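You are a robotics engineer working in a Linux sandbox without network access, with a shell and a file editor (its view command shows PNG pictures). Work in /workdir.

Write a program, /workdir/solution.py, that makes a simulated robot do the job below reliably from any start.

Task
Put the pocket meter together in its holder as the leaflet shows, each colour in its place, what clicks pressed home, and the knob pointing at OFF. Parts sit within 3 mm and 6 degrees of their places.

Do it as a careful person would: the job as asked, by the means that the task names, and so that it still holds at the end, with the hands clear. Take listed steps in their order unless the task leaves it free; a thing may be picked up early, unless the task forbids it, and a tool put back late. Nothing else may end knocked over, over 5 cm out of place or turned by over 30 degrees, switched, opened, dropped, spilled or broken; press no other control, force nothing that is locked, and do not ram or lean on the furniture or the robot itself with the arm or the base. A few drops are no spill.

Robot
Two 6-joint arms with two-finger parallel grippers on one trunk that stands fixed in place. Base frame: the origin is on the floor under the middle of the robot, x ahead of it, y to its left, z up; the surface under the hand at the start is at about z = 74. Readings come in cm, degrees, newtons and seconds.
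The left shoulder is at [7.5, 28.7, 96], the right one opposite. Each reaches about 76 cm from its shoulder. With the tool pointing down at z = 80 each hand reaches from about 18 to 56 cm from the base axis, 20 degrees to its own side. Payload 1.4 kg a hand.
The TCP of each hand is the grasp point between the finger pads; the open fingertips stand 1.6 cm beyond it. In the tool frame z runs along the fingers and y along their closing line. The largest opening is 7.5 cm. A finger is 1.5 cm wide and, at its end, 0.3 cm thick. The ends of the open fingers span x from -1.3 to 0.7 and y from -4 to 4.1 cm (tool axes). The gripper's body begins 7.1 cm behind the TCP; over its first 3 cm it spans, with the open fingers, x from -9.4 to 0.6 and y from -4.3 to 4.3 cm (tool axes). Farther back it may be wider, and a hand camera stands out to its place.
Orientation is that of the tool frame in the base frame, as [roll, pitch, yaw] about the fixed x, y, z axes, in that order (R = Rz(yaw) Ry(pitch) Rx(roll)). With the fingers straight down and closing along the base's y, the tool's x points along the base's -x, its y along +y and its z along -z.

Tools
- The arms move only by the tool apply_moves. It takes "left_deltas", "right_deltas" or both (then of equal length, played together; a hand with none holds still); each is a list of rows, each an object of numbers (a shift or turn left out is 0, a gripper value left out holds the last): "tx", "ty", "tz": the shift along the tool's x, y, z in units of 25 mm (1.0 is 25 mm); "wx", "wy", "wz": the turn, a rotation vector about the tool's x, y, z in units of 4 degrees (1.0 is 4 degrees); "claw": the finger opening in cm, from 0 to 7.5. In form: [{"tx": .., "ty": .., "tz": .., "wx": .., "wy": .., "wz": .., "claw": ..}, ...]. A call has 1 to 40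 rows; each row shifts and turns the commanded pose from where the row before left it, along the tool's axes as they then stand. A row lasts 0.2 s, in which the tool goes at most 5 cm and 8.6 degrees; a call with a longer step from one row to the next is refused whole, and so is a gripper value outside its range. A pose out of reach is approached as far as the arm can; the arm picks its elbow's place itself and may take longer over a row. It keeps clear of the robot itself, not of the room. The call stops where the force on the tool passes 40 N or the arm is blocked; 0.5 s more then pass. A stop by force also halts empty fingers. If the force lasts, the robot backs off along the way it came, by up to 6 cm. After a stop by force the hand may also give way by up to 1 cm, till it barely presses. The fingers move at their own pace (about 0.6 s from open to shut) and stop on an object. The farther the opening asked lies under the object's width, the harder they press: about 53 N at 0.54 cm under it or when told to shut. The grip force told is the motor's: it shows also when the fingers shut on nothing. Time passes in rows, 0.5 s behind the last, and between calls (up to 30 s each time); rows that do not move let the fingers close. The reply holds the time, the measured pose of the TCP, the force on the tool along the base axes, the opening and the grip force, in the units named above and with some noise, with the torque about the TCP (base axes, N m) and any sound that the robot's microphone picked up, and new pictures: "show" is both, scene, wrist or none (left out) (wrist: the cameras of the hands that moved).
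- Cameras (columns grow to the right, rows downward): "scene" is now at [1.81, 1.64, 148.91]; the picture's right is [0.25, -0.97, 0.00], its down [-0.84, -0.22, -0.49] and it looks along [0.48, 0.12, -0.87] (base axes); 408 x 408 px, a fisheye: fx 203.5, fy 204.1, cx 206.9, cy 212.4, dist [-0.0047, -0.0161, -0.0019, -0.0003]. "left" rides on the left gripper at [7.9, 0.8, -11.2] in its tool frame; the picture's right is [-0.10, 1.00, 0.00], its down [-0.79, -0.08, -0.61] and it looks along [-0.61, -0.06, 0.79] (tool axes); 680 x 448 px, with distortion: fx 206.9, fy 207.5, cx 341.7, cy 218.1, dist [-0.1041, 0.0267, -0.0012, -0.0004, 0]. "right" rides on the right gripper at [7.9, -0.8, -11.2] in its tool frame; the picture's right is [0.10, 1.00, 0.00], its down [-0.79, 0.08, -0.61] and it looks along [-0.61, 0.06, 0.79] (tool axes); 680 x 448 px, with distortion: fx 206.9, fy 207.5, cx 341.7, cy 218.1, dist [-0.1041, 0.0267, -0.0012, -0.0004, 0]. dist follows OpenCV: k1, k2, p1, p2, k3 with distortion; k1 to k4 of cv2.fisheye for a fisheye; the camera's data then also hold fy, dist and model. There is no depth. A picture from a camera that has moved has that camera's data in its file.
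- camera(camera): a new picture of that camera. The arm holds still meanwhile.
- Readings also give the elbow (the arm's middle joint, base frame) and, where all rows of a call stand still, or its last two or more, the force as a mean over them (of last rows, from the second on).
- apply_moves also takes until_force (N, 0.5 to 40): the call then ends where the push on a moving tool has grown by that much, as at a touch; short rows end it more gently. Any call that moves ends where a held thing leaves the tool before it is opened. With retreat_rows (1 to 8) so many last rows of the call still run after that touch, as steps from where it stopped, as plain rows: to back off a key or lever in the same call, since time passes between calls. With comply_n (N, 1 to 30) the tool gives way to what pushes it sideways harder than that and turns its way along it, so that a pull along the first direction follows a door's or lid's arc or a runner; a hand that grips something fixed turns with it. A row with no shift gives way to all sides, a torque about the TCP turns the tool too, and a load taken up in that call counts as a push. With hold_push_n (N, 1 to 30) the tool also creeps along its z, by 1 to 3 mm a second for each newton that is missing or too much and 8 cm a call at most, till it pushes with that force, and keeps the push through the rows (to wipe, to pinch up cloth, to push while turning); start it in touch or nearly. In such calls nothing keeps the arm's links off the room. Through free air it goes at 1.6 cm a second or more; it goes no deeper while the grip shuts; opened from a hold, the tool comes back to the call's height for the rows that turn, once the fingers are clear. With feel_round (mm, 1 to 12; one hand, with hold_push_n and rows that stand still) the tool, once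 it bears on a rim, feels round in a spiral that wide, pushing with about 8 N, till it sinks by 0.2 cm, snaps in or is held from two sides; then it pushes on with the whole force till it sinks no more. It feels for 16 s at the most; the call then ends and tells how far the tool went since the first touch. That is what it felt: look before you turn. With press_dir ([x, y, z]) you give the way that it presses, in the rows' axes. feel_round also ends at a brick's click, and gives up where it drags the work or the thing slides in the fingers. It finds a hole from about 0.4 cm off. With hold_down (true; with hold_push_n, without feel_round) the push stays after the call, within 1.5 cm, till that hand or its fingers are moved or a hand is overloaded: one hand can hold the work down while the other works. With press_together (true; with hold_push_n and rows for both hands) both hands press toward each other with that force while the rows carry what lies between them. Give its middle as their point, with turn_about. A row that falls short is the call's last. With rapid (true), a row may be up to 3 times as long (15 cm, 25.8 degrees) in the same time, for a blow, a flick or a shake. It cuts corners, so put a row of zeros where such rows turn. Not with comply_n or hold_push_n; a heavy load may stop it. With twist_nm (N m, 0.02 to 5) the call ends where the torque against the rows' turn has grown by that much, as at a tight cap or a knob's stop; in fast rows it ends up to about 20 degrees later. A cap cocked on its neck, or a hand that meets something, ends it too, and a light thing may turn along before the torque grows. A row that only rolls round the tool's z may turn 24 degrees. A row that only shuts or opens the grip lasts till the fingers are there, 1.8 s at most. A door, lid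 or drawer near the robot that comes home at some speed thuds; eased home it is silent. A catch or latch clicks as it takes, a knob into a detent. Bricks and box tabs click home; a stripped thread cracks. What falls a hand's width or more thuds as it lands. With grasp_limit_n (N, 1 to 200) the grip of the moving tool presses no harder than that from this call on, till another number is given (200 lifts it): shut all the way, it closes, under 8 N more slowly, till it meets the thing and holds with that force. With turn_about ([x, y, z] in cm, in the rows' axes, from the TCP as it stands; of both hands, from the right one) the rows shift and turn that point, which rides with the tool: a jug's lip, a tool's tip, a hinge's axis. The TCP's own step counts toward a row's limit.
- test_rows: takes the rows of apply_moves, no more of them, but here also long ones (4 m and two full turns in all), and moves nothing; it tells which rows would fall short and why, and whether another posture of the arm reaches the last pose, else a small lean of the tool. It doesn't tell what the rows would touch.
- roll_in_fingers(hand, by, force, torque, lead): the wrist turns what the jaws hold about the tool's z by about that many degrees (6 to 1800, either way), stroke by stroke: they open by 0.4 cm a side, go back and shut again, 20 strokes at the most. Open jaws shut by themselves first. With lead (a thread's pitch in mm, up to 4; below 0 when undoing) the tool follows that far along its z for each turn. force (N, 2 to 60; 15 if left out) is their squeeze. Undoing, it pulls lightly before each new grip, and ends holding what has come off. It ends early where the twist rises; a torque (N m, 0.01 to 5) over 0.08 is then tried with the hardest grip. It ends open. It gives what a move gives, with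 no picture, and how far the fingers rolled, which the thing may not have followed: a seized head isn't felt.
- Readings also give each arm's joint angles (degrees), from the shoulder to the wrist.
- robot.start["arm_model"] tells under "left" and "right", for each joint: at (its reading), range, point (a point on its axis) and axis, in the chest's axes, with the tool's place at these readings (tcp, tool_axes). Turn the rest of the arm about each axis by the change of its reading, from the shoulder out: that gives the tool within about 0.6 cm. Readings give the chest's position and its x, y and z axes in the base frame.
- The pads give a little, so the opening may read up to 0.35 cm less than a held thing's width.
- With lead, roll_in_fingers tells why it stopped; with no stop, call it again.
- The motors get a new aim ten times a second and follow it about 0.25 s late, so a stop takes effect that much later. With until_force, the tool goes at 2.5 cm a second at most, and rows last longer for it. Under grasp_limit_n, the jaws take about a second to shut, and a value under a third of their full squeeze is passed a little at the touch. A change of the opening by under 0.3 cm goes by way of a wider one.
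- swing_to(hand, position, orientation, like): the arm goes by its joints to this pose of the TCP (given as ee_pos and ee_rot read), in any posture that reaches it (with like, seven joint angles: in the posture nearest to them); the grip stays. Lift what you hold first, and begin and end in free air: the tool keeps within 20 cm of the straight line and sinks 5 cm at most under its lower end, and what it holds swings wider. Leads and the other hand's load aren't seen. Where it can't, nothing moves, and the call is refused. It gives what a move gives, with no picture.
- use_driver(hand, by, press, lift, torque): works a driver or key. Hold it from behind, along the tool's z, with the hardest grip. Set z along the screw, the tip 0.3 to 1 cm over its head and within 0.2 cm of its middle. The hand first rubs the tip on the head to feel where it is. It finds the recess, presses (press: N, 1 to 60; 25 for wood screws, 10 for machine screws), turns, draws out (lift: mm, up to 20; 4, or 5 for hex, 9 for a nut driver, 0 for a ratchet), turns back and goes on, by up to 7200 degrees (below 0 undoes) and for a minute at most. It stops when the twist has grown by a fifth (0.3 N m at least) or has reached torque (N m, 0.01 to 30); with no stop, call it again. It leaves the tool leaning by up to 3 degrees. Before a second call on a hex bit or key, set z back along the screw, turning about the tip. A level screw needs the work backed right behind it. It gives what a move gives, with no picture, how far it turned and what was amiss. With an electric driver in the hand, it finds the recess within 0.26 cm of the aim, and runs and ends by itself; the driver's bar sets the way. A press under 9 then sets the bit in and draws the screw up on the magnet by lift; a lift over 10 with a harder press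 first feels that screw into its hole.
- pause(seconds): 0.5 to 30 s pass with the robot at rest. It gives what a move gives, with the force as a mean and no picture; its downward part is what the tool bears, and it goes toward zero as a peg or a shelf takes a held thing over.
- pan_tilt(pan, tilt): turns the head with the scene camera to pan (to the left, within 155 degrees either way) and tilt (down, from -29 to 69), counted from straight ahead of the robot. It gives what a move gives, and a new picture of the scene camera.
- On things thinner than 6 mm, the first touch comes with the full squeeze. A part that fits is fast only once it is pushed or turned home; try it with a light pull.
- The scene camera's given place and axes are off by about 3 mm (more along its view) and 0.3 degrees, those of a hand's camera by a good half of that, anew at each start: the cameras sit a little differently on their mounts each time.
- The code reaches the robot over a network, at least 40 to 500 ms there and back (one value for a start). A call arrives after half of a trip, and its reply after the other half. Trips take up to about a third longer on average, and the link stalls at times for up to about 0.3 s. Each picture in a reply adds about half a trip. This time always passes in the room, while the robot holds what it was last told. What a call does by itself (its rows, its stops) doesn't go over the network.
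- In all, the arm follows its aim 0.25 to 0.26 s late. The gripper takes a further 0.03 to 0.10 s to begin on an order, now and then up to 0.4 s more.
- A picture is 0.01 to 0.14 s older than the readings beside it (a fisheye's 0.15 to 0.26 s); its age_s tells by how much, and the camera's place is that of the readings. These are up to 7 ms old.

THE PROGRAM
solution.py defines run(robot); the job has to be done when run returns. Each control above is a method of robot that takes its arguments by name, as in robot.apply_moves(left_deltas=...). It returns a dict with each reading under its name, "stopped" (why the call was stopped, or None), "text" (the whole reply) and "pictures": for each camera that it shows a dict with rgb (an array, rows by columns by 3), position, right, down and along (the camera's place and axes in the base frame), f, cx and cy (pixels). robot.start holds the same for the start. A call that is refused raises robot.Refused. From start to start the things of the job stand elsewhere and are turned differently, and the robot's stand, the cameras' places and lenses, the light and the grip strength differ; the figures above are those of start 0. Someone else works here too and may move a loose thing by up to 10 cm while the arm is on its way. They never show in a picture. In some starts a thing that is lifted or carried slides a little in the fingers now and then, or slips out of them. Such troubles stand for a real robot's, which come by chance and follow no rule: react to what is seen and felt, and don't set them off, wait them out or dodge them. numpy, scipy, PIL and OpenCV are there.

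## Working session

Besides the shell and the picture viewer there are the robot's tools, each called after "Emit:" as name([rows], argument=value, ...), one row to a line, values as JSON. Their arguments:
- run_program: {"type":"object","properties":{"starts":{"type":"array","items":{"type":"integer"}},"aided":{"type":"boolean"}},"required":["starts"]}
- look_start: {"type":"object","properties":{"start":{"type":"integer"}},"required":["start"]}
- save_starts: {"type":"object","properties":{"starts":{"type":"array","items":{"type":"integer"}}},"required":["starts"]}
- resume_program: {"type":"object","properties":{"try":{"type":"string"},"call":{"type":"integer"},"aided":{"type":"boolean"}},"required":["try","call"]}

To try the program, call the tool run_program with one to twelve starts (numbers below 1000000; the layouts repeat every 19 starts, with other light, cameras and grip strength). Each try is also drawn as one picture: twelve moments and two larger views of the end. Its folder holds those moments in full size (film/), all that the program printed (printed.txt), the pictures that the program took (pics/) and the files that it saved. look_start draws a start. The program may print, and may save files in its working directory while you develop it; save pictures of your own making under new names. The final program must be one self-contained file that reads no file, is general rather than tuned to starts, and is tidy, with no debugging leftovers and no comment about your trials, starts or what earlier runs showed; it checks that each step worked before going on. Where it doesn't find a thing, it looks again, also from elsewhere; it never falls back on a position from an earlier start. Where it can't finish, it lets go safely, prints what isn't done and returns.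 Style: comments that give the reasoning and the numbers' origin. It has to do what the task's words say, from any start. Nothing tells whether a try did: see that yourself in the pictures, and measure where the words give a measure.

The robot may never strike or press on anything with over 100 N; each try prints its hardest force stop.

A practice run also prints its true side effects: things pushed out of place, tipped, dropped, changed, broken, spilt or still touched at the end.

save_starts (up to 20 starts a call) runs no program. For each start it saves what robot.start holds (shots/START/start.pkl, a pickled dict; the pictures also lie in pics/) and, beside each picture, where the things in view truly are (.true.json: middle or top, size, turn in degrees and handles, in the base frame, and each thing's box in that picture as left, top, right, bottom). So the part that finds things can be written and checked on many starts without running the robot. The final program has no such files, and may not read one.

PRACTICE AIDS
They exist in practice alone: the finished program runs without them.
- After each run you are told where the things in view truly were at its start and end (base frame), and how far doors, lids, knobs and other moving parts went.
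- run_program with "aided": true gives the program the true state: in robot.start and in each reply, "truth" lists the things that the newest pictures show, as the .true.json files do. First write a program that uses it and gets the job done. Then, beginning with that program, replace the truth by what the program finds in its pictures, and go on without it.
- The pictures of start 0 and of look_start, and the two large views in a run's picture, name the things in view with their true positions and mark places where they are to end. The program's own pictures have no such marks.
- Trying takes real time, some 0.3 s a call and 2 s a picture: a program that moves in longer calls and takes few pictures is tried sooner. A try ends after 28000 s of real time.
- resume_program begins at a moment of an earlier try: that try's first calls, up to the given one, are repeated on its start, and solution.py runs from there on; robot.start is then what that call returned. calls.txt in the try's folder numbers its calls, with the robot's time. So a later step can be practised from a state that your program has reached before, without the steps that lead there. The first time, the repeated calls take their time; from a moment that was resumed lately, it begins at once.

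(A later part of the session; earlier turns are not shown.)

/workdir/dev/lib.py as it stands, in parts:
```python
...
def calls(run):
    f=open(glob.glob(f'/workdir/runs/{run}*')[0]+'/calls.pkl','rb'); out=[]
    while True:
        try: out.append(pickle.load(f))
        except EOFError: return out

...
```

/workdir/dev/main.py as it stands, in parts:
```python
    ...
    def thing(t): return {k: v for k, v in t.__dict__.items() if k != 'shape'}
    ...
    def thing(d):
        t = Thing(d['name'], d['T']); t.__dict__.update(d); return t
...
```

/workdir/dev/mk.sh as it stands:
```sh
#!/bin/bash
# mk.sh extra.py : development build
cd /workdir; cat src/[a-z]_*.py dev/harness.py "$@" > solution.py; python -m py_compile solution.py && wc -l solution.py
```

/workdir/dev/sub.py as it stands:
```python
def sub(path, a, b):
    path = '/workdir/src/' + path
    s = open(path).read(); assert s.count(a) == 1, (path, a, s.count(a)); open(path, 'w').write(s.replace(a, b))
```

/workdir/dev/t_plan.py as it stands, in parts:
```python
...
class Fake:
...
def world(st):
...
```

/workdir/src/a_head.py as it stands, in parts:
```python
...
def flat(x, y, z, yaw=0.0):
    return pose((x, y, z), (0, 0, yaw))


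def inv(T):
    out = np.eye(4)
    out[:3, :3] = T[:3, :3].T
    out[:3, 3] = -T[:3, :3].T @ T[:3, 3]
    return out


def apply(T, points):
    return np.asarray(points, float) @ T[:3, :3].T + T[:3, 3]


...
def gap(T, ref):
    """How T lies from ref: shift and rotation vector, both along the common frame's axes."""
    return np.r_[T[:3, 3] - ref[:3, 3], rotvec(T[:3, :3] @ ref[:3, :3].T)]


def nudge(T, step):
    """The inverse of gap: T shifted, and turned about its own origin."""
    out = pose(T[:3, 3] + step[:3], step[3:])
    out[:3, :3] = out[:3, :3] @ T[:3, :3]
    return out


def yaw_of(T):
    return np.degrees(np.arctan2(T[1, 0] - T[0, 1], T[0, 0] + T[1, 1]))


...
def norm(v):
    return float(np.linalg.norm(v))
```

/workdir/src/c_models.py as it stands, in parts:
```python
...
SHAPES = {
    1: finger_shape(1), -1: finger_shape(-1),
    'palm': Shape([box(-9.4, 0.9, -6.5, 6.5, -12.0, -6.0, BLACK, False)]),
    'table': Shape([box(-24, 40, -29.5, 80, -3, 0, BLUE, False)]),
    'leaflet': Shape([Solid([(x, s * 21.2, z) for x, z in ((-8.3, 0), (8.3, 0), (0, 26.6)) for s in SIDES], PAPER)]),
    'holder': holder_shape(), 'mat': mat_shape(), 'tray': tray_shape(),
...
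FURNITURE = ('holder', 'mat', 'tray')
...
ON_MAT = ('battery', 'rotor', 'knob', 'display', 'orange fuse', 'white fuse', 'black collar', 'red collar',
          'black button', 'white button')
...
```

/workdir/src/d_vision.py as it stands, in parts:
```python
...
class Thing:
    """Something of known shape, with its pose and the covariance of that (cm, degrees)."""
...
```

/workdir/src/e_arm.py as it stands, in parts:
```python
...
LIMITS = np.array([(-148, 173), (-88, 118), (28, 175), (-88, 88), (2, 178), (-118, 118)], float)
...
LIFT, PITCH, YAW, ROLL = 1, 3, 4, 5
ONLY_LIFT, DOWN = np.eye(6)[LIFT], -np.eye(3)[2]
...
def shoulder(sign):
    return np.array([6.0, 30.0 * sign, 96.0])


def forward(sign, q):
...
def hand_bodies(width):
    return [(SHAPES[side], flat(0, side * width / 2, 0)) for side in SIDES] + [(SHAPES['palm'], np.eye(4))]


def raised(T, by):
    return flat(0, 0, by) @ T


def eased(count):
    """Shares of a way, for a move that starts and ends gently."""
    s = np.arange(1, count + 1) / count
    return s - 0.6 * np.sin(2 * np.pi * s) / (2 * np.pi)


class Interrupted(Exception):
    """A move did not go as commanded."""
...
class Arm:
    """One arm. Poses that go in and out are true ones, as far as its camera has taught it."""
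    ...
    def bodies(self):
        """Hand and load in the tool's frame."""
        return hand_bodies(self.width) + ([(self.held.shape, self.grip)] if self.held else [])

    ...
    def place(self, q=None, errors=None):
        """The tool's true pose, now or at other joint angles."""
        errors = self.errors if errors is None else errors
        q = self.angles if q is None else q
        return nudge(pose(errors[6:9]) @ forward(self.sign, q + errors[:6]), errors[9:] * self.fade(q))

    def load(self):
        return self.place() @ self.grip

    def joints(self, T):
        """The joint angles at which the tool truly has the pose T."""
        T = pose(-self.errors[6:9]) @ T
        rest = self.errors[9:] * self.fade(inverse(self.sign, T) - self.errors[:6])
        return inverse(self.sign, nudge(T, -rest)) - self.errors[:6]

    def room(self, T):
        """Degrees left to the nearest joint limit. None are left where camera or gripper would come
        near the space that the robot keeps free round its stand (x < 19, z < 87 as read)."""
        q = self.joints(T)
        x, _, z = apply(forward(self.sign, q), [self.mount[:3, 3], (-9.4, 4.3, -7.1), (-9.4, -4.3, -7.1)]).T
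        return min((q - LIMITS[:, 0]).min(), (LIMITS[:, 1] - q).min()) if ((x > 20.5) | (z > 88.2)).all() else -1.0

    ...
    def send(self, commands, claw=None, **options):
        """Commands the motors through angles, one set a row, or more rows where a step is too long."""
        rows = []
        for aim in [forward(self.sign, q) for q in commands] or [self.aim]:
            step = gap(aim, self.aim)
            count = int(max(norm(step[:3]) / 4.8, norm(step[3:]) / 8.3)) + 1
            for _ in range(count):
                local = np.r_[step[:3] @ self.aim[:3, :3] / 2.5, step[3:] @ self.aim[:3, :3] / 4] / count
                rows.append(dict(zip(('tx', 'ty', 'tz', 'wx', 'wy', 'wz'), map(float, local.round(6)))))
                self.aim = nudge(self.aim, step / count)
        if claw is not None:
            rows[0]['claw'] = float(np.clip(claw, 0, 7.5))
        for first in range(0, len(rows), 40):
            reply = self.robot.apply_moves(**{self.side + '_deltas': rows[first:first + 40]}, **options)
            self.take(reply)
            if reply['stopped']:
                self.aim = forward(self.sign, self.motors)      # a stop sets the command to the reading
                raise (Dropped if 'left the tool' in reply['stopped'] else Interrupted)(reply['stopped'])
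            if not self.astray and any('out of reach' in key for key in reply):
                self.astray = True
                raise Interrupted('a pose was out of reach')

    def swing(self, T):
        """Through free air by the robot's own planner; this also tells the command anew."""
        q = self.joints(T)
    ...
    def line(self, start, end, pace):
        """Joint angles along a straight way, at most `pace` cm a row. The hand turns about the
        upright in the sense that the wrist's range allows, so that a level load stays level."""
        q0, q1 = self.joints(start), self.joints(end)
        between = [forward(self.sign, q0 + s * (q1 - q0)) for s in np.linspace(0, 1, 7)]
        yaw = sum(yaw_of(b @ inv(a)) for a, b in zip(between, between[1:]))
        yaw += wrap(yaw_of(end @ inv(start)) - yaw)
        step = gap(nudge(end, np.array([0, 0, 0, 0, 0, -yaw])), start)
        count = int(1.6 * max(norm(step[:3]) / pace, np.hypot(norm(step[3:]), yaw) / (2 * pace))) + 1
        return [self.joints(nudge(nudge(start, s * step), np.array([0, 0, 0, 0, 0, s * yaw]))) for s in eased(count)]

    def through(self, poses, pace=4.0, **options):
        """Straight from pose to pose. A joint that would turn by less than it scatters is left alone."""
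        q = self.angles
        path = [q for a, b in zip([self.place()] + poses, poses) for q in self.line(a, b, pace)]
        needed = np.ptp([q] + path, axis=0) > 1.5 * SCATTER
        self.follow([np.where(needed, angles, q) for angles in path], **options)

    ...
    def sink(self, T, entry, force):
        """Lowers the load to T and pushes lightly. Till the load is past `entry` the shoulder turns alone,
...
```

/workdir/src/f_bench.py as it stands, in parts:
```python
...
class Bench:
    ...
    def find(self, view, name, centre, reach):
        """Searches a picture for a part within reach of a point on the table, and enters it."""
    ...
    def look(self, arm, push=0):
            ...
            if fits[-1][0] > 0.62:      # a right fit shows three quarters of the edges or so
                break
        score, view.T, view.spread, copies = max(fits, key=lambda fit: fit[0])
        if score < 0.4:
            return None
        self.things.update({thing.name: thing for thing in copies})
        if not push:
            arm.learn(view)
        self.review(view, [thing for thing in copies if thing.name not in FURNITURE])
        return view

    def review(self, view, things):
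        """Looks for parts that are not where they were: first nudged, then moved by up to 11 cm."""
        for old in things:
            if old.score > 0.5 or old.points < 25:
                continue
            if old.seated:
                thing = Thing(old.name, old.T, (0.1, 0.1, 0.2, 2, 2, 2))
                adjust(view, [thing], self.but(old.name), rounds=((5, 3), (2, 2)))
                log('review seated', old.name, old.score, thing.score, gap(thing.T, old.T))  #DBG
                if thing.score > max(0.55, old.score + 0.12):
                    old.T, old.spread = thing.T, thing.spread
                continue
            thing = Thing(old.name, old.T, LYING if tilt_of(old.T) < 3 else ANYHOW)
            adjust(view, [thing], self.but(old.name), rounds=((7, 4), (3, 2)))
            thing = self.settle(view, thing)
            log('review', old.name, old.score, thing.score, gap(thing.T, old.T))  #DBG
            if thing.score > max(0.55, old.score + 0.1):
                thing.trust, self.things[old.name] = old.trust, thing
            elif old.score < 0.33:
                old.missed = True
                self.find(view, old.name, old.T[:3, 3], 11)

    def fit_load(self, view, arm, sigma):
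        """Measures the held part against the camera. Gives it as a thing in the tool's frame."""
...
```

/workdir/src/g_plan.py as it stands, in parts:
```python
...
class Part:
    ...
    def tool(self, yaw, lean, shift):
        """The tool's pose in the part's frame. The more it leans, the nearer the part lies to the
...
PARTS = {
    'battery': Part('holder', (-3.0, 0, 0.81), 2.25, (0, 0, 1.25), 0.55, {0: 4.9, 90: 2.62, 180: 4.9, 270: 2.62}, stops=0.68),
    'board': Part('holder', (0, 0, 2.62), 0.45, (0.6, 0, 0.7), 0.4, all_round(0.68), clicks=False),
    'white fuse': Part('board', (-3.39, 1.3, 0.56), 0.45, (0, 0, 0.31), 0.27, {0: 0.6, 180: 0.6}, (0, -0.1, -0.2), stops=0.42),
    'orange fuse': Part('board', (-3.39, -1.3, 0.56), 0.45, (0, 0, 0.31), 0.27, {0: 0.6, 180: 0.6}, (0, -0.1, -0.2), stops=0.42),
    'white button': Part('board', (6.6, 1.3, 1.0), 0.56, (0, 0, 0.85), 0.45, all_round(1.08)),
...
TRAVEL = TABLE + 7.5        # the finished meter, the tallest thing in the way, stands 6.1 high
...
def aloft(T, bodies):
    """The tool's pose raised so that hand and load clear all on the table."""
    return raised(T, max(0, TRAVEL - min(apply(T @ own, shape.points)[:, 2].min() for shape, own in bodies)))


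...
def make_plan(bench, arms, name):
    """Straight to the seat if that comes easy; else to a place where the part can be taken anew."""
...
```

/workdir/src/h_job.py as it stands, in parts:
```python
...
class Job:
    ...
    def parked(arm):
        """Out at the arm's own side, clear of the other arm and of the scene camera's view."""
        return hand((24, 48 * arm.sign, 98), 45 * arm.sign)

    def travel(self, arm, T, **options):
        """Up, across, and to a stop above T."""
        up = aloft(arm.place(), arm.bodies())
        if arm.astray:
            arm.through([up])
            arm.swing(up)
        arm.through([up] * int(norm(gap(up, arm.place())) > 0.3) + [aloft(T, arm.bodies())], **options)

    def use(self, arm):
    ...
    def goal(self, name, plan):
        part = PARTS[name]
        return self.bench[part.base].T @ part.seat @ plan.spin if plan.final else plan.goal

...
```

```bash
cd /workdir; export OMP_NUM_THREADS=1 OPENBLAS_NUM_THREADS=1; for s in 165 152 153; do python dev/ins.py runs/025_start$s 2>&1 | tail -20; done; cat dev/lg.sh; W=170 dev/lg.sh runs/025_start153 'PLAN|down|shut|trimmed|find|review|INTERR|look' 120 | tail -60
```

```text
#!/bin/bash
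# lg.sh run pattern [from call]
grep -E "$2" /workdir/runs/$1*/log.txt | sed -E 's/ cpu[0-9]+//; s/np.float64//g; s/  */ /g; s/\[ /[/g; s/ \]/]/g; s/\b0\.([0-9])/.\1/g' | awk -v f="${3:-0}" '{n=substr($1,2)+0; if(n>=f) print}' | cut -c1-${W:-170}grep: /workdir/runs/runs/025_start153*/log.txt: No such file or directory
```

```bash
cd /workdir; export OMP_NUM_THREADS=1 OPENBLAS_NUM_THREADS=1; python dev/ins.py 025 2>&1 | tail -50; W=190 dev/lg.sh 025_start153 'PLAN|down|shut|trimmed|find|review|INTERR|look' 120 | tail -70
```

```text
  153@18 l-6 5m| <INTERRUPTED battery a pose was out of reach> <INTERRUPTED battery a pose was out of reach> <INTERRUPTED battery a pose was out of reach> <INTERRUPTED battery a pose was out of reach> <INTERRUPTED battery a pose was out of reach> <INTERRUPTED battery a pose was out of reach> 12m4l(-.9,-.1,3.8) p7(.7) h4.1 p12(-1.6) p17(-6.5) p3(-3.1) p17(-6.6) p3(-4.2) p17(-6.9)* S.83/.87(-.2,.2,1.9;5,0)
  165@16 r41 4m| 7m3l(-.7,.0,3.9) p7(.9) SLID h5.1 p12(-3.1)* S.89/.91(.5,.1,.3;-0,1)
== board
  152@54 l16 3m| 6m3l(-.3,.2,-1.8) h.3 S.75/.73(-.1,.7,.5;-0,0)
  153@69 l8 10m| 9m6l(-.1,-.3,-.4) h.9 S.76/.77(.2,.5,1.1;1,0)
  165@41 l16 5m| 5m3l(-.9,.6,-.2) h.6 S.73/.73(-.7,-.6,.7;-0,0)
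== white fuse
  152@74 l8 4m| 4m2l(-1.0,.2,1.0) p7(-1.4) h1.1 p12(-4.7)* S.7/.69(-.5,-.0,-.2;-0,-1)
  153@102 r8 6m| 5m3l(-.2,-.1,.3) p7(-3.8)* S.81/.81(-.7,-.0,-.6;0,-0)
  165@62 l8 9m| 6m4l(-.2,.9,1.3) p7(-2.4)* S.77/.78(-.3,.3,-.7;-0,2)
== orange fuse
  152@95 l8 3m| 9m3l(-.4,-.2,1.9) p7(-.5) h2.0 p12(-4.2)* S.72/.7(-.2,-.2,-.6;-0,2)
  153@125 r8 3m| 10m3l(.3,-.7,1.2) p7(-2.9)* S.71/.72(.1,-.2,-.3;-0,0)
  165@90 l8 5m| 5m3l(-.4,.3,1.2) p7(-.3) h.9 p12(-3.2)* S.69/.75(-.3,-.2,-.9;-0,2)
== white button
  152@121 l16 6m| 5m3l(-.8,.4,-2.4)* S.87/.88(-.9,.3,.9;1,0)
  153@150 r24
  153@156 r24
  153@162 r24
  153@168 r24
  153@174 r24
  153@180 r24
  165@114 l24 5m| SLID 4m2l(-.5,.2,-.5)* S.87/.92(-1.2,.4,1.3;0,-1)
== black button
  152@143 l24 6m| 17m4l(.0,.6,-2.5)* S.74/.79(.0,-.1,-.9;0,1)
  165@133 l24 5m| 10m4l(.2,-.3,-1.7)* S.52/.52(-.3,-.3,-.2;-1,1)
== rotor
  152@178 r30 5m| 11m5l(-.0,.0,-1.6) h.0 S.91/.91(.3,-.0,.5;0,-0)
  165@160 l16 4m| 5m3l(-.2,.1,-1.2) h-.2 S.92/.93(-.8,.5,1.4;-0,-0)
== display
  152@207 l24
  152@231 l16 5m| 5m3l(-.2,.1,-1.7) h.1 S.86/.88(.1,-.0,.7;-1,-1)
  165@199 l16 6m| 6m3l(-.3,.3,-.4) h.5 S.81/.82(.6,-.0,.3;-0,-2)
== display relay
  152@212 r24 4m| 5m3l(-.7,.5,-.5)
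  165@180 r30 6m| 4m2l(.5,-.1,-.4)
== front shell
  152@252 l8 4m| 9m5l(-1.0,.5,-.3) p7(-2.1)* S.88/.87(-.5,.1,.8;-0,-0)
  165@222 l16 5m| 8m3l(.1,.6,.5) p7(-1.1)* S.86/.86(.2,.2,.5;-0,-0)
== knob
  152@279 r30 7m| 5m3l(.2,.0,-2.1)* S.84/.88(.1,.0,-.1;0,0)
  165@247 l30 6m| 4m2l(-.1,-.6,-1.3)* S.83/.83(.2,-.5,-.2;-1,-0)
== black collar
  152@302 r24 5m| 13m3l(.3,.4,-1.6)* S.84/.86(.1,.1,-.2;-2,4)
  165@267 r24 4m| 9m3l(-.4,-.2,-1.4)* S.83/.86(.0,.2,-.1;-2,1)
== red collar
  152@331 r16 3m| 7m3l(.2,.3,-1.8)* S.78/.77(.3,.1,-.6;-2,2) S.95/.95(-.4,.0,.7;0,0) S.83/.8(.4,.2,-.6;0,1) S.9/.9(-.1,-.0,.2;-1,0) S.69/.68(.0,.2,.2;-0,0)
  165@291 r16 3m| 7m3l(-.5,-.4,-1.1)* S.72/.74(.1,.0,-.3;-2,1) S.93/.93(.2,.3,.4;0,-0) S.79/.8(.4,-.1,-.6;-0,0) S.82/.77(.1,.4,-.5;-0,1) S.68/.69(.0,.0,.2;0,1)
== battery relay
  153@16 r8
[125 270s] look right doubt 1.61 score .8 off [-.02 .03 -.01 .01 .07 .01] {}
[125 270s] PLAN orange fuse True ('right', (2.3), 'yaw', 355, 0, 'lean', 8, 1.0, -.1, array([40. , 2.3, 77.3]))
[127 274s] look right doubt 4.01 score .85 off [.01 -.01 -0. -.08 -.08 .02] {}
[129 277s] look right doubt 2.32 score .79 off [.02 0. .01 .02 .01 .01] {'board': (.54, 120)}
[130 280s] down [-.01 -.08 .02 0. -.01 .12]
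[130 280s] trimmed [-.01 -.08 .02 0. -.01 .12]
[131 282s] shut .5 .6 25.6
[132 282s] look right doubt 1.22 score .82 off [.01 .03 .01 .05 0. .06] {}
[135 288s] look right doubt 3.96 score .8 off [-.06 .03 -.04 -.1 .05 .19] {}
[137 291s] look right doubt 1.83 score .8 off [-.01 -.01 -.01 -.01 .02 -0.] {}
[144 302s] look right doubt 1.12 score .8 off [.02 -.03 -.03 -.06 -.04 -0.] {}
[150 313s] look right doubt 1.59 score .78 off [-0. .04 0. -.02 .04 .01] {}
[150 313s] PLAN white button True ('right', (1.4), 'yaw', 30, 31, 'lean', 24, 1.0, 0, array([49.9, 4.9, 77.7]))
[152 318s] look right doubt 3.97 score .77 off [-.05 -.01 .03 .2 -.13 .14] {}
[154 322s] look right doubt 2.45 score .73 off [.01 .05 -0. .04 -.1 .08] {'white button': (.3, 86)}
[154 322s] review white button .3 .3 [-0. -.01 -0. -0. -0. -0.]
[154 322s] find white button nothing
[156 328s] look right doubt 3.83 score .82 off [-.06 .09 .02 .19 -.06 .11] {}
[156 328s] find white button merit .48 score .84 56 [40.63 -14.06 74.8] .0 .01 [[.48, .84]]
[156 328s] PLAN white button True ('right', (1.4), 'yaw', 30, 31, 'lean', 24, 1.0, 0, array([50. , 4.9, 77.7]))
[158 333s] look right doubt 3.77 score .79 off [-.06 .03 -0. .15 -.02 .2] {}
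[160 337s] look right doubt 2.35 score .74 off [.02 .04 .03 .09 -.12 .06] {'white button': (.28, 86)}
[160 337s] review white button .28 .29 [.01 -.02 -0. -.01 -.01 0.]
[160 337s] find white button nothing
[162 342s] look right doubt 3.78 score .82 off [-.04 .07 .01 .12 -.11 .05] {}
[162 342s] find white button merit .46 score .86 56 [40.59 -14.03 74.8] -.0 .02 [[.46, .86]]
[162 342s] PLAN white button True ('right', (1.4), 'yaw', 30, 31, 'lean', 24, 1.0, 0, array([50. , 4.9, 77.7]))
[164 347s] look right doubt 3.73 score .78 off [-.05 .04 -.01 .09 -.04 .11] {}
[166 350s] look right doubt 2.29 score .75 off [-0. .04 .04 .11 -.04 .15] {'white button': (.28, 86)}
[166 350s] review white button .28 .28 [.01 -.03 0. -.02 -.01 -0.]
[166 350s] find white button nothing
[168 355s] look right doubt 3.76 score .83 off [-.06 .08 0. .06 -.06 -.02] {}
[168 355s] find white button merit .42 score .9 56 [40.6 -14.05 74.8] -.0 .02 [[.42, .9]]
[168 355s] PLAN white button True ('right', (1.4), 'yaw', 30, 31, 'lean', 24, 1.0, 0, array([50. , 4.9, 77.7]))
[170 360s] look right doubt 3.71 score .77 off [-.03 -.01 .02 .07 -.05 .13] {}
[172 364s] look right doubt 2.35 score .75 off [.03 .05 .03 .13 -.08 -.04] {'white button': (.21, 86)}
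[172 364s] review white button .21 .22 [.01 0. -0. -.01 -0. 0.]
[172 364s] find white button nothing
[174 370s] look right doubt 3.73 score .83 off [-.04 .1 .01 .04 -.07 .09] {}
[174 370s] find white button merit .46 score .86 57 [40.58 -14.01 74.8] .0 .01 [[.46, .86]]
[174 370s] PLAN white button True ('right', (1.4), 'yaw', 30, 31, 'lean', 24, 1.0, 0, array([50. , 4.9, 77.7]))
[176 376s] look right doubt 3.68 score .78 off [-.03 -.03 .01 .06 -.02 -.05] {}
[178 379s] look right doubt 2.33 score .75 off [.03 -.04 -.01 .09 -.03 0.] {'white button': (.26, 87)}
[178 379s] review white button .26 .28 [.04 -.03 0. -.02 .01 0.]
[178 379s] find white button nothing
[180 385s] look right doubt 3.72 score .82 off [-.02 .05 -0. .06 -.04 .02] {}
[180 385s] find white button merit .44 score .9 56 [40.59 -14.05 74.8] .0 .02 [[.44, .9]]
[180 385s] PLAN white button True ('right', (1.4), 'yaw', 30, 31, 'lean', 24, 1.0, 0, array([50. , 4.9, 77.7]))
[182 391s] look right doubt 3.67 score .79 off [-.05 .04 -.02 .06 -.08 .15] {}
[184 395s] look right doubt 2.36 score .75 off [.02 -.03 .04 .05 -.01 -.05] {'white button': (.28, 86)}
[184 395s] review white button .28 .27 [-0. -.02 -0. -.02 -0. -0.]
[184 395s] find white button nothing
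```

```bash
cd /workdir; export OMP_NUM_THREADS=1 OPENBLAS_NUM_THREADS=1; cat dev/zoom.py | head -30; cat dev/pics.py; ls runs/025_start153/pics | tail -30 | tr '\n' ' '; W=200 dev/lg.sh 025_start153 'PLAN|INTERR|EXTRA|STOPPED|REFUSED' 0 | head -30
```

```text
# zoom.py RUN x y z half n... : crops round a world point (as read), upright
exec(open('/workdir/dev/lib.py').read())
run=sys.argv[1]; p=pictures(run); cx,cy,half=map(int,sys.argv[2:5]); ns=[int(a) for a in sys.argv[5:]]; ims=[]
for n in ns:
    im=p[n][1]['rgb'][::-1,::-1][cy-half:cy+half,cx-half:cx+half]; ims.append(cv2.resize(im,(450,450),interpolation=cv2.INTER_CUBIC))
sheet(ims,min(3,len(ims)),labels=ns)
exec(open('/workdir/dev/lib.py').read())
run=sys.argv[1]; p=pictures(run); ns=[int(a) for a in sys.argv[2:]]; ims=[]
for n in ns:
    im=p[n][1]['rgb'][::-1,::-1][150:400,215:465]; ims.append(cv2.resize(im,None,fx=2,fy=2,interpolation=cv2.INTER_CUBIC))
sheet(ims,min(3,len(ims)),labels=ns)
186_right.json 186_right.png 189_right.json 189_right.png 191_right.json 191_right.png 193_right.json 193_right.png 195_right.json 195_right.png 197_right.json 197_right.png 200_right.json 200_right.png 202_right.json 202_right.png 204_right.json 204_right.png 206_right.json 206_right.png 209_right.json 209_right.png 211_right.json 211_right.png 213_right.json 213_right.png 215_right.json 215_right.png 217_right.json 217_right.png [16 51s] PLAN battery False ('right', (1.0), 'yaw', 339, 75, 'lean', 8, 1.0, 0, array([41.2, -6.8, 74.8]))
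[18 66s] PLAN battery True ('left', (7.5), 'yaw', 68, 270, 'lean', -6, 1.0, 0, array([40.4, 3.6, 74.8]))
[29 100s] EXTRA {'left hand out of reach, approached as far as the arm can': 'row 14 (row 14: joint 4 at its end (1 is at the shoulder); short by .4 cm and 3.0 degrees)'}
[29 100s] INTERRUPTED battery a pose was out of reach
[30 102s] EXTRA {'left hand out of reach, approached as far as the arm can': 'row 8 (row 8: joint 6 at its end (1 is at the shoulder); short by .3 cm and 7.0 degrees)'}
[32 105s] EXTRA {'left hand out of reach, approached as far as the arm can': 'row 4 (row 4: joint 4 at its end (1 is at the shoulder); short by .8 cm and 4.0 degrees)'}
[32 105s] INTERRUPTED battery a pose was out of reach
[33 108s] EXTRA {'left hand out of reach, approached as far as the arm can': 'row 9 (row 9: joint 6 at its end (1 is at the shoulder); short by .4 cm and 7.0 degrees)'}
[35 110s] EXTRA {'left hand out of reach, approached as far as the arm can': 'row 1 (row 1: joint 4 at its end (1 is at the shoulder); short by .8 cm and 3.0 degrees)'}
[35 110s] INTERRUPTED battery a pose was out of reach
[36 112s] EXTRA {'left hand out of reach, approached as far as the arm can': 'row 9 (row 9: joint 6 at its end (1 is at the shoulder); short by .4 cm and 8.0 degrees)'}
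[38 115s] EXTRA {'left hand out of reach, approached as far as the arm can': 'row 5 (row 5: joint 4 at its end (1 is at the shoulder); short by .2 cm and 3.0 degrees)'}
[38 115s] INTERRUPTED battery a pose was out of reach
[39 118s] EXTRA {'left hand out of reach, approached as far as the arm can': 'row 10 (row 10: joint 6 at its end (1 is at the shoulder); short by .4 cm and 8.0 degrees)'}
[41 121s] EXTRA {'left hand out of reach, approached as far as the arm can': 'row 5 (row 5: joint 4 at its end (1 is at the shoulder); short by .2 cm and 3.0 degrees)'}
[41 121s] INTERRUPTED battery a pose was out of reach
[42 123s] EXTRA {'left hand out of reach, approached as far as the arm can': 'row 10 (row 10: joint 6 at its end (1 is at the shoulder); short by .3 cm and 6.0 degrees)'}
[44 126s] EXTRA {'left hand out of reach, approached as far as the arm can': 'row 5 (row 5: joint 4 at its end (1 is at the shoulder); short by .3 cm and 3.0 degrees)'}
[44 126s] INTERRUPTED battery a pose was out of reach
[45 129s] EXTRA {'left hand out of reach, approached as far as the arm can': 'row 11 (row 11: joint 6 at its end (1 is at the shoulder); short by .2 cm and 4.0 degrees)'}
[65 165s] EXTRA {'heard': 'snap'}
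[69 169s] PLAN board True ('left', (.2), 'yaw', 313, 330, 'lean', 8, 1.0, 0, array([43.4, 3.6, 76.6]))
[102 224s] PLAN white fuse True ('right', (2.3), 'yaw', 354, 1, 'lean', 8, 1.0, -.1, array([40. , 4.9, 77.3]))
[121 265s] EXTRA {'heard': 'snap'}
[125 270s] PLAN orange fuse True ('right', (2.3), 'yaw', 355, 0, 'lean', 8, 1.0, -.1, array([40. , 2.3, 77.3]))
[146 308s] EXTRA {'heard': 'snap'}
[150 313s] PLAN white button True ('right', (1.4), 'yaw', 30, 31, 'lean', 24, 1.0, 0, array([49.9, 4.9, 77.7]))
[156 328s] PLAN white button True ('right', (1.4), 'yaw', 30, 31, 'lean', 24, 1.0, 0, array([50. , 4.9, 77.7]))
[162 342s] PLAN white button True ('right', (1.4), 'yaw', 30, 31, 'lean', 24, 1.0, 0, array([50. , 4.9, 77.7]))
[168 355s] PLAN white button True ('right', (1.4), 'yaw', 30, 31, 'lean', 24, 1.0, 0, array([50. , 4.9, 77.7]))
```

```bash
cd /workdir; export OMP_NUM_THREADS=1 OPENBLAS_NUM_THREADS=1; python dev/zoom.py 025_start153 340 290 70 152 154 156; W=220 dev/lg.sh 025_start153 'PLAN|INTERR|follow|load|shut' 16 | head -24
```

```text
[16 51s] PLAN battery False ('right', (1.0), 'yaw', 339, 75, 'lean', 8, 1.0, 0, array([41.2, -6.8, 74.8]))
[17 66s] follow right 9 step [.84 24.5 -25.61 5.64 3.66 34.7] miss [-.08 .27 -.01 -.15 -.13 -.7] sag [-.03 -.21 -.07 .05 -.03 .02] drag [.04 .05 -.04 -.01 .01 -.07]
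[18 66s] PLAN battery True ('left', (7.5), 'yaw', 68, 270, 'lean', -6, 1.0, 0, array([40.4, 3.6, 74.8]))
[19 76s] follow right 22 step [-71.41 -46.6 37.77 14.43 -5.92 -47.86] miss [-.1 -.7 -.07 -.03 -.02 .24] sag [-.04 -.16 -.08 .02 -.06 -.12] drag [.03 .08 -.04 -.02 -.01 -.16]
[20 82s] follow left 27 step [85.32 52.87 -45.47 -9.29 -5.72 108.27] miss [.04 .47 .56 -.36 -.03 -.23] sag [.01 -.27 -.08 .04 -.05 .08] drag [.04 .05 -.02 .02 .03 -.05]
[22 86s] follow left 7 step [0. 3.25 5.95 -8.77 -.43 -.22] miss [0. -.03 -.48 .19 -.03 -.21] sag [.02 -.18 .03 -.03 -.05 .04] drag [.04 .11 -.09 -.02 .03 -.08]
[24 89s] follow left 5 step [0. .86 .51 -1.75 0. -.15] miss [0. .09 -.17 .1 -.02 .03] sag [.02 -.18 -.06 0. -.06 -.02] drag [.04 .1 -.15 -.05 .04 -.04]
[25 91s] follow left 3 step [0. 0. 0. 0. -.41 0.] miss [0. -.01 -.01 -.01 -.02 0.] sag [.02 -.17 -.1 .02 -.06 -.02] drag [.04 .11 -.17 -.06 .04 -.04]
[26 92s] shut 2.59 2.62 20.4
[28 96s] follow left 7 step [0. -1.33 -.95 2.28 0. 0.] miss [0. -.67 .27 -.23 .03 0.] sag [.02 -.17 -.1 .02 -.06 -.02] drag [.04 .11 -.17 -.06 .04 -.04]
[29 100s] INTERRUPTED battery a pose was out of reach
[30 102s] follow left 3 step [0. .29 -1.48 1.19 0. 0.] miss [4.54 13.67 -33.89 20.5 1.48 -51.9] sag [.02 -.3 -.05 -.02 -.06 -.02] drag [.04 .19 -.2 -.09 .04 -.04]
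[32 105s] INTERRUPTED battery a pose was out of reach
[33 108s] follow left 3 step [0. .34 -1.74 1.4 0. 0.] miss [3.77 13.18 -34.14 21.97 2.69 -57.3] sag [.02 -.14 -.21 .14 -.06 -.02] drag [.04 .29 -.1 .01 .04 -.04]
[35 110s] INTERRUPTED battery a pose was out of reach
[36 112s] follow left 3 step [0. 0. -.51 .44 0. 0.] miss [4.21 13.86 -31.07 18.11 1.27 -58.3] sag [.02 .02 -.37 .3 -.06 -.02] drag [.04 .38 -.01 .11 .04 -.04]
[38 115s] INTERRUPTED battery a pose was out of reach
[39 118s] follow left 3 step [0. 0. -1.5 1.3 0. 0.] miss [3.31 11.97 -28.19 17.44 2.8 -63.6] sag [.02 .02 -.53 .46 -.06 -.02] drag [.04 .38 .09 .2 .04 -.04]
[41 121s] INTERRUPTED battery a pose was out of reach
[42 123s] follow left 3 step [0. 0. -.84 .76 0. 0.] miss [3.15 11.8 -27.37 16.62 3.62 -68.49] sag [.02 .02 -.69 .62 -.06 -.02] drag [.04 .38 .19 .3 .04 -.04]
[44 126s] INTERRUPTED battery a pose was out of reach
[45 129s] follow left 3 step [0. 0. 0. 0. 0. 0.] miss [2.81 11.36 -27. 16.43 3.79 -73.6] sag [.02 .02 -.85 .78 -.06 -.02] drag [.04 .38 .28 .39 .04 -.04]
[47 136s] follow left 23 step [4.7 -12.48 24.23 -15.59 7.34 -91.97] miss [-.02 .52 -1.22 .45 .15 -1.87] sag [.02 .02 -.85 .78 -.06 -.02] drag [.04 .38 .28 .39 .04 -.04]
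[48 136s] load .82 [-.01 0. 0. .01 .11 -.21] .86 [-.07 .01 .1 .1 -.03 -.57] 
```

View /tmp/a.png

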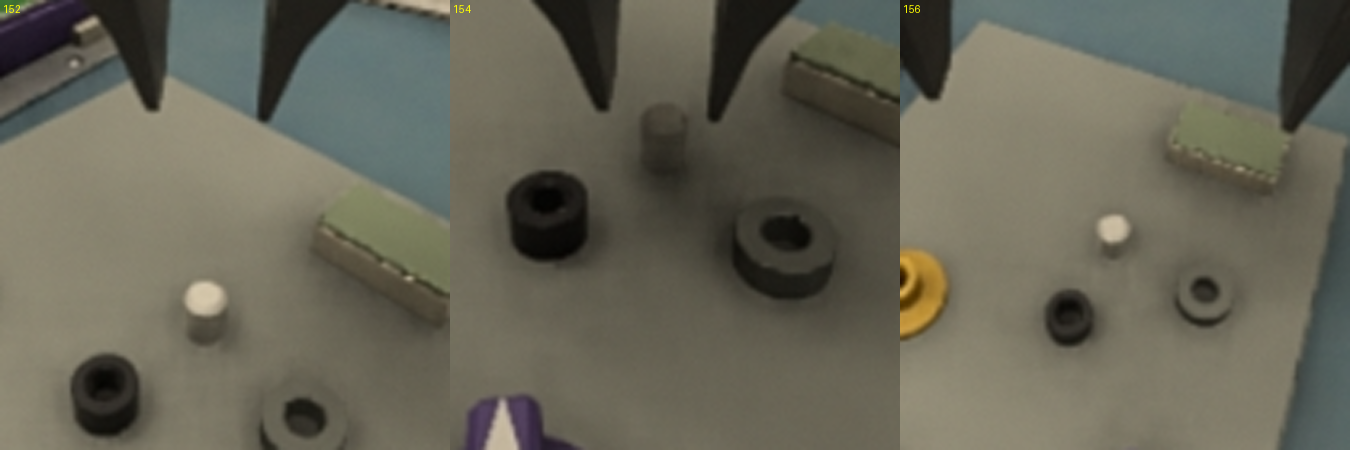

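```bash
cd /workdir; export OMP_NUM_THREADS=1 OPENBLAS_NUM_THREADS=1; cat > /tmp/ed.py <<'EOF'
exec(open('dev/sub.py').read())
sub('f_bench.py', "self.review(view, [thing for thing in copies if thing.name not in FURNITURE])", "self.review(view, [thing for thing in copies if thing.name not in FURNITURE], arm.place()[:3, 3])")
sub('f_bench.py', '''    def review(self, view, things):
        """Looks for parts that are not where they were: first nudged, then moved by up to 11 cm."""''',
'''    def review(self, view, things, tcp):
        """Looks for parts that are not where they were: first nudged, then moved by up to 11 cm.
        Under the fingers' shade white looks like grey, so there a part stays unless it shows elsewhere."""''')
sub('f_bench.py', '''                self.find(view, old.name, old.T[:3, 3], 11)
''', '''                self.find(view, old.name, old.T[:3, 3], 11)
                old.missed = norm(apply(old.T, old.shape.middle) - tcp) > 4
''')
sub('e_arm.py', "for aim in [forward(self.sign, q) for q in commands] or [self.aim]:", "for aim in [forward(self.sign, np.clip(q, *LIMITS.T)) for q in commands] or [self.aim]:")
sub('e_arm.py', '''            if reply['stopped']:
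                self.aim = forward(self.sign, self.motors)      # a stop sets the command to the reading
                raise (Dropped if 'left the tool' in reply['stopped'] else Interrupted)(reply['stopped'])
            if not self.astray and any('out of reach' in key for key in reply):
                self.astray = True
                raise Interrupted('a pose was out of reach')
''', '''            if reply['stopped']:
                self.aim = forward(self.sign, self.motors)      # a stop sets the command to the reading
                raise (Dropped if 'left the tool' in reply['stopped'] else Interrupted)(reply['stopped'])
            if any('out of reach' in key for key in reply):     # the call has ended at that row
                self.aim, anew, self.astray = forward(self.sign, self.motors), not self.astray, True
                if anew:
                    raise Interrupted('a pose was out of reach')
                return
''')
sub('h_job.py', '''        """Up, across, and to a stop above T."""
        up = aloft(arm.place(), arm.bodies())
        if arm.astray:
            arm.through([up])
            arm.swing(up)
        arm.through([up] * int(norm(gap(up, arm.place())) > 0.3) + [aloft(T, arm.bodies())], **options)
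''', '''        """Up, across, and to a stop above T. After a move that fell short, the robot finds the way
        across by itself, higher by the 5 cm that it may sink."""
        over = aloft(T, arm.bodies())
        if arm.astray:
            arm.through([raised(aloft(arm.place(), arm.bodies()), 5)])
            arm.swing(next((raised(over, by) for by in (5, 3) if arm.room(raised(over, by)) > 0), over))
        up = aloft(arm.place(), arm.bodies())
        arm.through([up] * int(norm(gap(up, arm.place())) > 0.3) + [over], **options)
''')
EOF
python /tmp/ed.py; python - <<'EOF'
import pickle
f=open('/workdir/runs/025_start153/calls.pkl','rb')
while True:
    try: n,name,kw,r=pickle.load(f)
    except EOFError: break
    if n==0:
        for j in r['arm_model']['left']['joints'] if 'joints' in r['arm_model']['left'] else r['arm_model']['left']: print(j if isinstance(j,str) else j['range'])
    if n in(28,29,30): print(n,name,len(kw.get('left_deltas',[])),r.get('t'),r.get('left_joint angles'),r.get('stopped')); 
    if n==29: print(r['text'][:1200])
EOF
```

```text
at
range
point
axis
slides
tcp
tool_axes
28 apply_moves 8 96.2 [41.2, 61.3, 0.0, 58.4, 57.9, 83.0, 109.8] None
29 apply_moves 38 99.9 [39.1, 70.3, 0.0, 28.9, 85.6, 84.1, 64.7] None
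t: 99.9
left_ee_pos: [39.8, -4.77, 83.64]
left_ee_rot: [178.2, -7.3, -154.1]
left_contact_force: [-4.8, 3.3, -0.1]
left_wrist_torque: [-0.03, 0.01, 0.06]
left_gripper_width: 2.59
left_grip_force: 20.6
left_joint angles: [39.1, 70.3, 0.0, 28.9, 85.6, 84.1, 64.7]
left_elbow: [26.84, 13.21, 105.09]
left hand out of reach, approached as far as the arm can: row 14 (row 14: joint 4 at its end (1 is at the shoulder); short by 0.4 cm and 3.0 degrees)
right_ee_pos: [24.14, -48.25, 97.77]
right_ee_rot: [178.8, -1.1, 133.3]
right_contact_force: [0.1, -0.3, -0.9]
right_wrist_torque: [0.01, 0.01, 0.0]
right_gripper_width: 5.91
right_grip_force: 0.1
right_joint angles: [-46.1, 7.3, 0.0, 97.5, 76.3, 88.8, 0.6]
right_elbow: [9.76, -33.98, 122.13]
left joints allow a turn about the tool's z of: [0.0, -50.0]
chest position: [-0.0, 0.01, 96.01]
chest axes: [[1.0, 0.0, 0.0], [0.0, 1.0, 0.0], [0.0, 0.0, 1.0]]
head pan, tilt: [12.0, 60.1]
30 apply_moves 17 102.2 [34.6, 56.9, 0.0, 61.3, 66.3, 82.6, 116.6] None
```

```bash
cd /workdir; export OMP_NUM_THREADS=1 OPENBLAS_NUM_THREADS=1; cat dev/t_plan.py | head -40; cat > dev/t_path.py <<'EOF'
# how far do travel paths go past the limits, and how low does the clipped path take the load?
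exec(open('/workdir/dev/t_plan.py').read().split("if __name__")[0])
rng=np.random.default_rng(int(os.environ.get('SEED',0)))
arms=[Arm(Fake(0),s) for s in('left','right')]
def check(tag,arm,A,B,bodies):
    A,B=aloft(A,bodies),aloft(B,bodies); P=np.array(arm.line(A,B,4.0)); C=np.clip(P,*LIMITS.T)
    over=np.abs(P-C).max(0); low=min(min(apply(arm.place(q)@own,s.points)[:,2].min() for s,own in bodies) for q in C)-TRAVEL
    keep=min(arm.room(arm.place(q)) for q in np.clip(P,*(LIMITS+(.5,-.5)).T))
    if over.max()>0 or low<-.2 or keep<0: out.append(f'{tag}:{arm.side[0]} over{over.round(0).astype(int).tolist()} low{low:.1f}'+(' KEEP' if keep<0 else ''))
for st in map(int,sys.argv[1:]):
    b=world(st); out=[]; last={a:Job.parked(a) for a in arms}
    for n,p in PARTS.items():
        S=b[p.base].T@p.seat
        if n in b.things:
            if n in ON_MAT and 'fuse' not in n and n!='knob': b[n].T=b[n].T@flat(0,0,0,rng.uniform(-180,180))
            try:
                for k in range(3):
                    pl=make_plan(b,arms,n); a=pl.arm
                    for o in arms:
                        if o is not a: check('park',o,last[o],Job.parked(o),hand_bodies(3)); last[o]=Job.parked(o)
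                    check('to '+n,a,last[a],b[n].T@pl.H,hand_bodies(3))
                    check(n,a,b[n].T@pl.H,pl.goal@pl.H,hand_bodies(3)+[(SHAPES[n],inv(pl.H))]); last[a]=pl.goal@pl.H
                    if pl.final: break
                    b[n].T=pl.goal
            except Failure: out.append(f'{n}:NONE')
        b.things[n]=Thing(n,S); b[n].seated=True
    print(st,' | '.join(out),flush=True)
EOF
timeout 560 python dev/t_path.py 0 1 2 3 4 5 6 7 8 9 10 11 12 13 14 15 16 17 18 2>&1 | cut -c1-300
```

```text
exec(open('/workdir/dev/lib.py').read())
import time
log=lambda *a:None
class Fake:
    def __init__(s,st): s.start=pickle.load(open(f'/workdir/shots/{st}/start.pkl','rb'))
def world(st):
    t=start_truth(st); b=Bench(); h=t['holder']; b['table'].T=h
    for c in ('left','right','scene'):
        for x in json.load(open(f'/workdir/shots/{st}/pics/000_{c}.true.json'))['things']:
            if x['name']=='parts board': t['mat' if max(x['size'])>21.5 else 'tray']=flat(*x['centre'][:2],74,wrap(x['yaw']+90,180))
    for k,T in t.items(): b.things[k]=Thing(k,T)
    v=View(loadpic(f'/workdir/shots/{st}/pics/000_scene.png')); v.balance(bodies_of(b.but()),np.array([40,20,74.]))
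    b.find_furniture(v,'leaflet',apply(h,(29,4,0)),20)
    return b
if __name__=='__main__':
  arms=[Arm(Fake(0),s) for s in('left','right')]
  for st in map(int,sys.argv[1:]):
    b=world(st); out=[]; t0=time.time()
    for n,p in PARTS.items():
        S=b[p.base].T@p.seat
        if n in b.things:
            try:
                for k in range(3):
                    pl=make_plan(b,arms,n)
                    if pl.cost>3 or not pl.final or k: out.append(f"{n[:7]}:{pl.info[0][0]}{pl.info[1]}/{pl.info[6]}"+('' if pl.final else f'>{pl.goal[:3,3].round().astype(int)}'))
                    if pl.final: break
                    b[n].T=pl.goal
            except Failure: out.append(n+':NONE')
        b.things[n]=Thing(n,S); b[n].seated=True
    print(st,round(time.time()-t0),' '.join(out))
0 
1 
2 
3 
4 
5 
6 
7 
8 
9 
10 
11 
12 
13 
14 
15 
16 
17 
18 
```

```bash
cd /workdir; export OMP_NUM_THREADS=1 OPENBLAS_NUM_THREADS=1; python - <<'EOF'
import sys; sys.argv=['x']
exec(open('/workdir/dev/t_path.py').read())
out=[]; a=arms[0]; A=forward(1,np.array([41.2, 61.3, 58.4, 57.9, 83.0, 109.8])); print(A[:3,3],yaw_of(A))
H=PARTS['battery'].tool(270,-6,0); B=flat(40.4,3.6,74.8)@H
bodies=hand_bodies(3)+[(SHAPES['battery'],inv(H))]
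check('b',a,A,B,bodies); print(out)
P=np.array(a.line(aloft(A,bodies),aloft(B,bodies),4.0)); print(P[::3].round(0))
print([round(min(apply(a.place(np.clip(q,*LIMITS.T))@own,s.points)[:,2].min() for s,own in bodies),1) for q in P[::2]])
EOF
```

```text
[40.994 -8.789 78.432] 66.81067951957097
['b:l over[0, 0, 14, 7, 0, 0] low-5.7']
[[ 41.  58.  52.  68.  83. 108.]
 [ 40.  60.  48.  71.  83. 100.]
 [ 40.  64.  41.  75.  83.  88.]
 [ 39.  71.  27.  84.  83.  72.]
 [ 39.  78.  14.  93.  85.  51.]
 [ 40.  78.  14.  94.  87.  29.]
 [ 41.  78.  14.  95.  89.   7.]
 [ 42.  71.  27.  88.  91. -12.]
 [ 43.  62.  45.  79.  93. -27.]
 [ 43.  57.  54.  74.  94. -38.]
 [ 43.  54.  60.  71.  94. -44.]]
[np.float64(81.5), np.float64(81.5), np.float64(81.5), np.float64(81.5), np.float64(81.5), np.float64(75.9), np.float64(75.8), np.float64(75.8), np.float64(75.8), np.float64(75.9), np.float64(76.1), np.float64(81.5), np.float64(81.5), np.float64(81.5), np.float64(81.5), np.float64(81.5)]
```

```bash
cd /workdir; export OMP_NUM_THREADS=1 OPENBLAS_NUM_THREADS=1; cat > /tmp/ed.py <<'EOF'
exec(open('dev/sub.py').read())
sub('e_arm.py', '''        for aim in [forward(self.sign, np.clip(q, *LIMITS.T)) for q in commands] or [self.aim]:
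''', '''        commands = [np.r_[q[:PITCH], np.clip(q, *LIMITS.T)[PITCH:]] for q in commands]
        for aim in [forward(self.sign, q) for q in commands] or [self.aim]:
''')
sub('e_arm.py', '''        upright in the sense that the wrist's range allows, so that a level load stays level."""''',
'''        upright in the sense that the wrist's range allows, so that a level load stays level.
        Where that turn would swing the wrist out of reach, the way bows inwards or upwards."""''')
sub('e_arm.py', '''        return [self.joints(nudge(nudge(start, s * step), np.array([0, 0, 0, 0, 0, s * yaw]))) for s in eased(count)]
''', '''        inwards = (shoulder(self.sign) - start[:3, 3]) * (1, 1, 0)
        bows = [size * way for size in (0, 2, 4, 7, 10) for way in (inwards / norm(inwards), -DOWN)]
        for bow in bows * int(abs(yaw) > 10) + bows[:1]:
            poses = [nudge(nudge(start, s * step), np.r_[bow * np.sin(np.pi * s), 0, 0, s * yaw]) for s in eased(count)]
            if min(map(self.room, poses)) > min(2, self.room(start) - 0.5, self.room(end) - 0.5):
                break
        return [self.joints(T) for T in poses]
''')
EOF
python /tmp/ed.py;  python - <<'EOF'
import sys; sys.argv=['x']
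exec(open('/workdir/dev/t_path.py').read())
out=[]; a=arms[0]; A=forward(1,np.array([41.2, 61.3, 58.4, 57.9, 83.0, 109.8])); print(A[:3,3],yaw_of(A))
H=PARTS['battery'].tool(270,-6,0); B=flat(40.4,3.6,74.8)@H
bodies=hand_bodies(3)+[(SHAPES['battery'],inv(H))]
check('b',a,A,B,bodies); print(out)
t=time.time();P=np.array(a.line(aloft(A,bodies),aloft(B,bodies),4.0)); print(time.time()-t,P[::3].round(0))
print([round(float(min(apply(a.place(np.clip(q,*LIMITS.T))@own,s.points)[:,2].min() for s,own in bodies)),1) for q in P[::2]])
EOF
bash dev/mk.sh dev/main.py; cp -r src old/src026
```

```text
[40.994 -8.789 78.432] 66.81067951957097
[]
0.0965116024017334 [[ 41.  58.  53.  67.  83. 108.]
 [ 40.  58.  53.  68.  83. 100.]
 [ 39.  58.  53.  70.  83.  88.]
 [ 38.  58.  52.  72.  83.  71.]
 [ 38.  59.  50.  75.  85.  51.]
 [ 39.  60.  49.  77.  87.  28.]
 [ 40.  59.  50.  77.  89.   6.]
 [ 42.  58.  52.  76.  91. -13.]
 [ 43.  56.  55.  74.  93. -27.]
 [ 43.  55.  58.  72.  94. -38.]
 [ 43.  53.  61.  70.  94. -44.]]
[81.5, 81.5, 81.5, 81.5, 81.5, 81.5, 81.5, 81.5, 81.5, 81.5, 81.5, 81.5, 81.5, 81.5, 81.5, 81.5]
1815 solution.py
```

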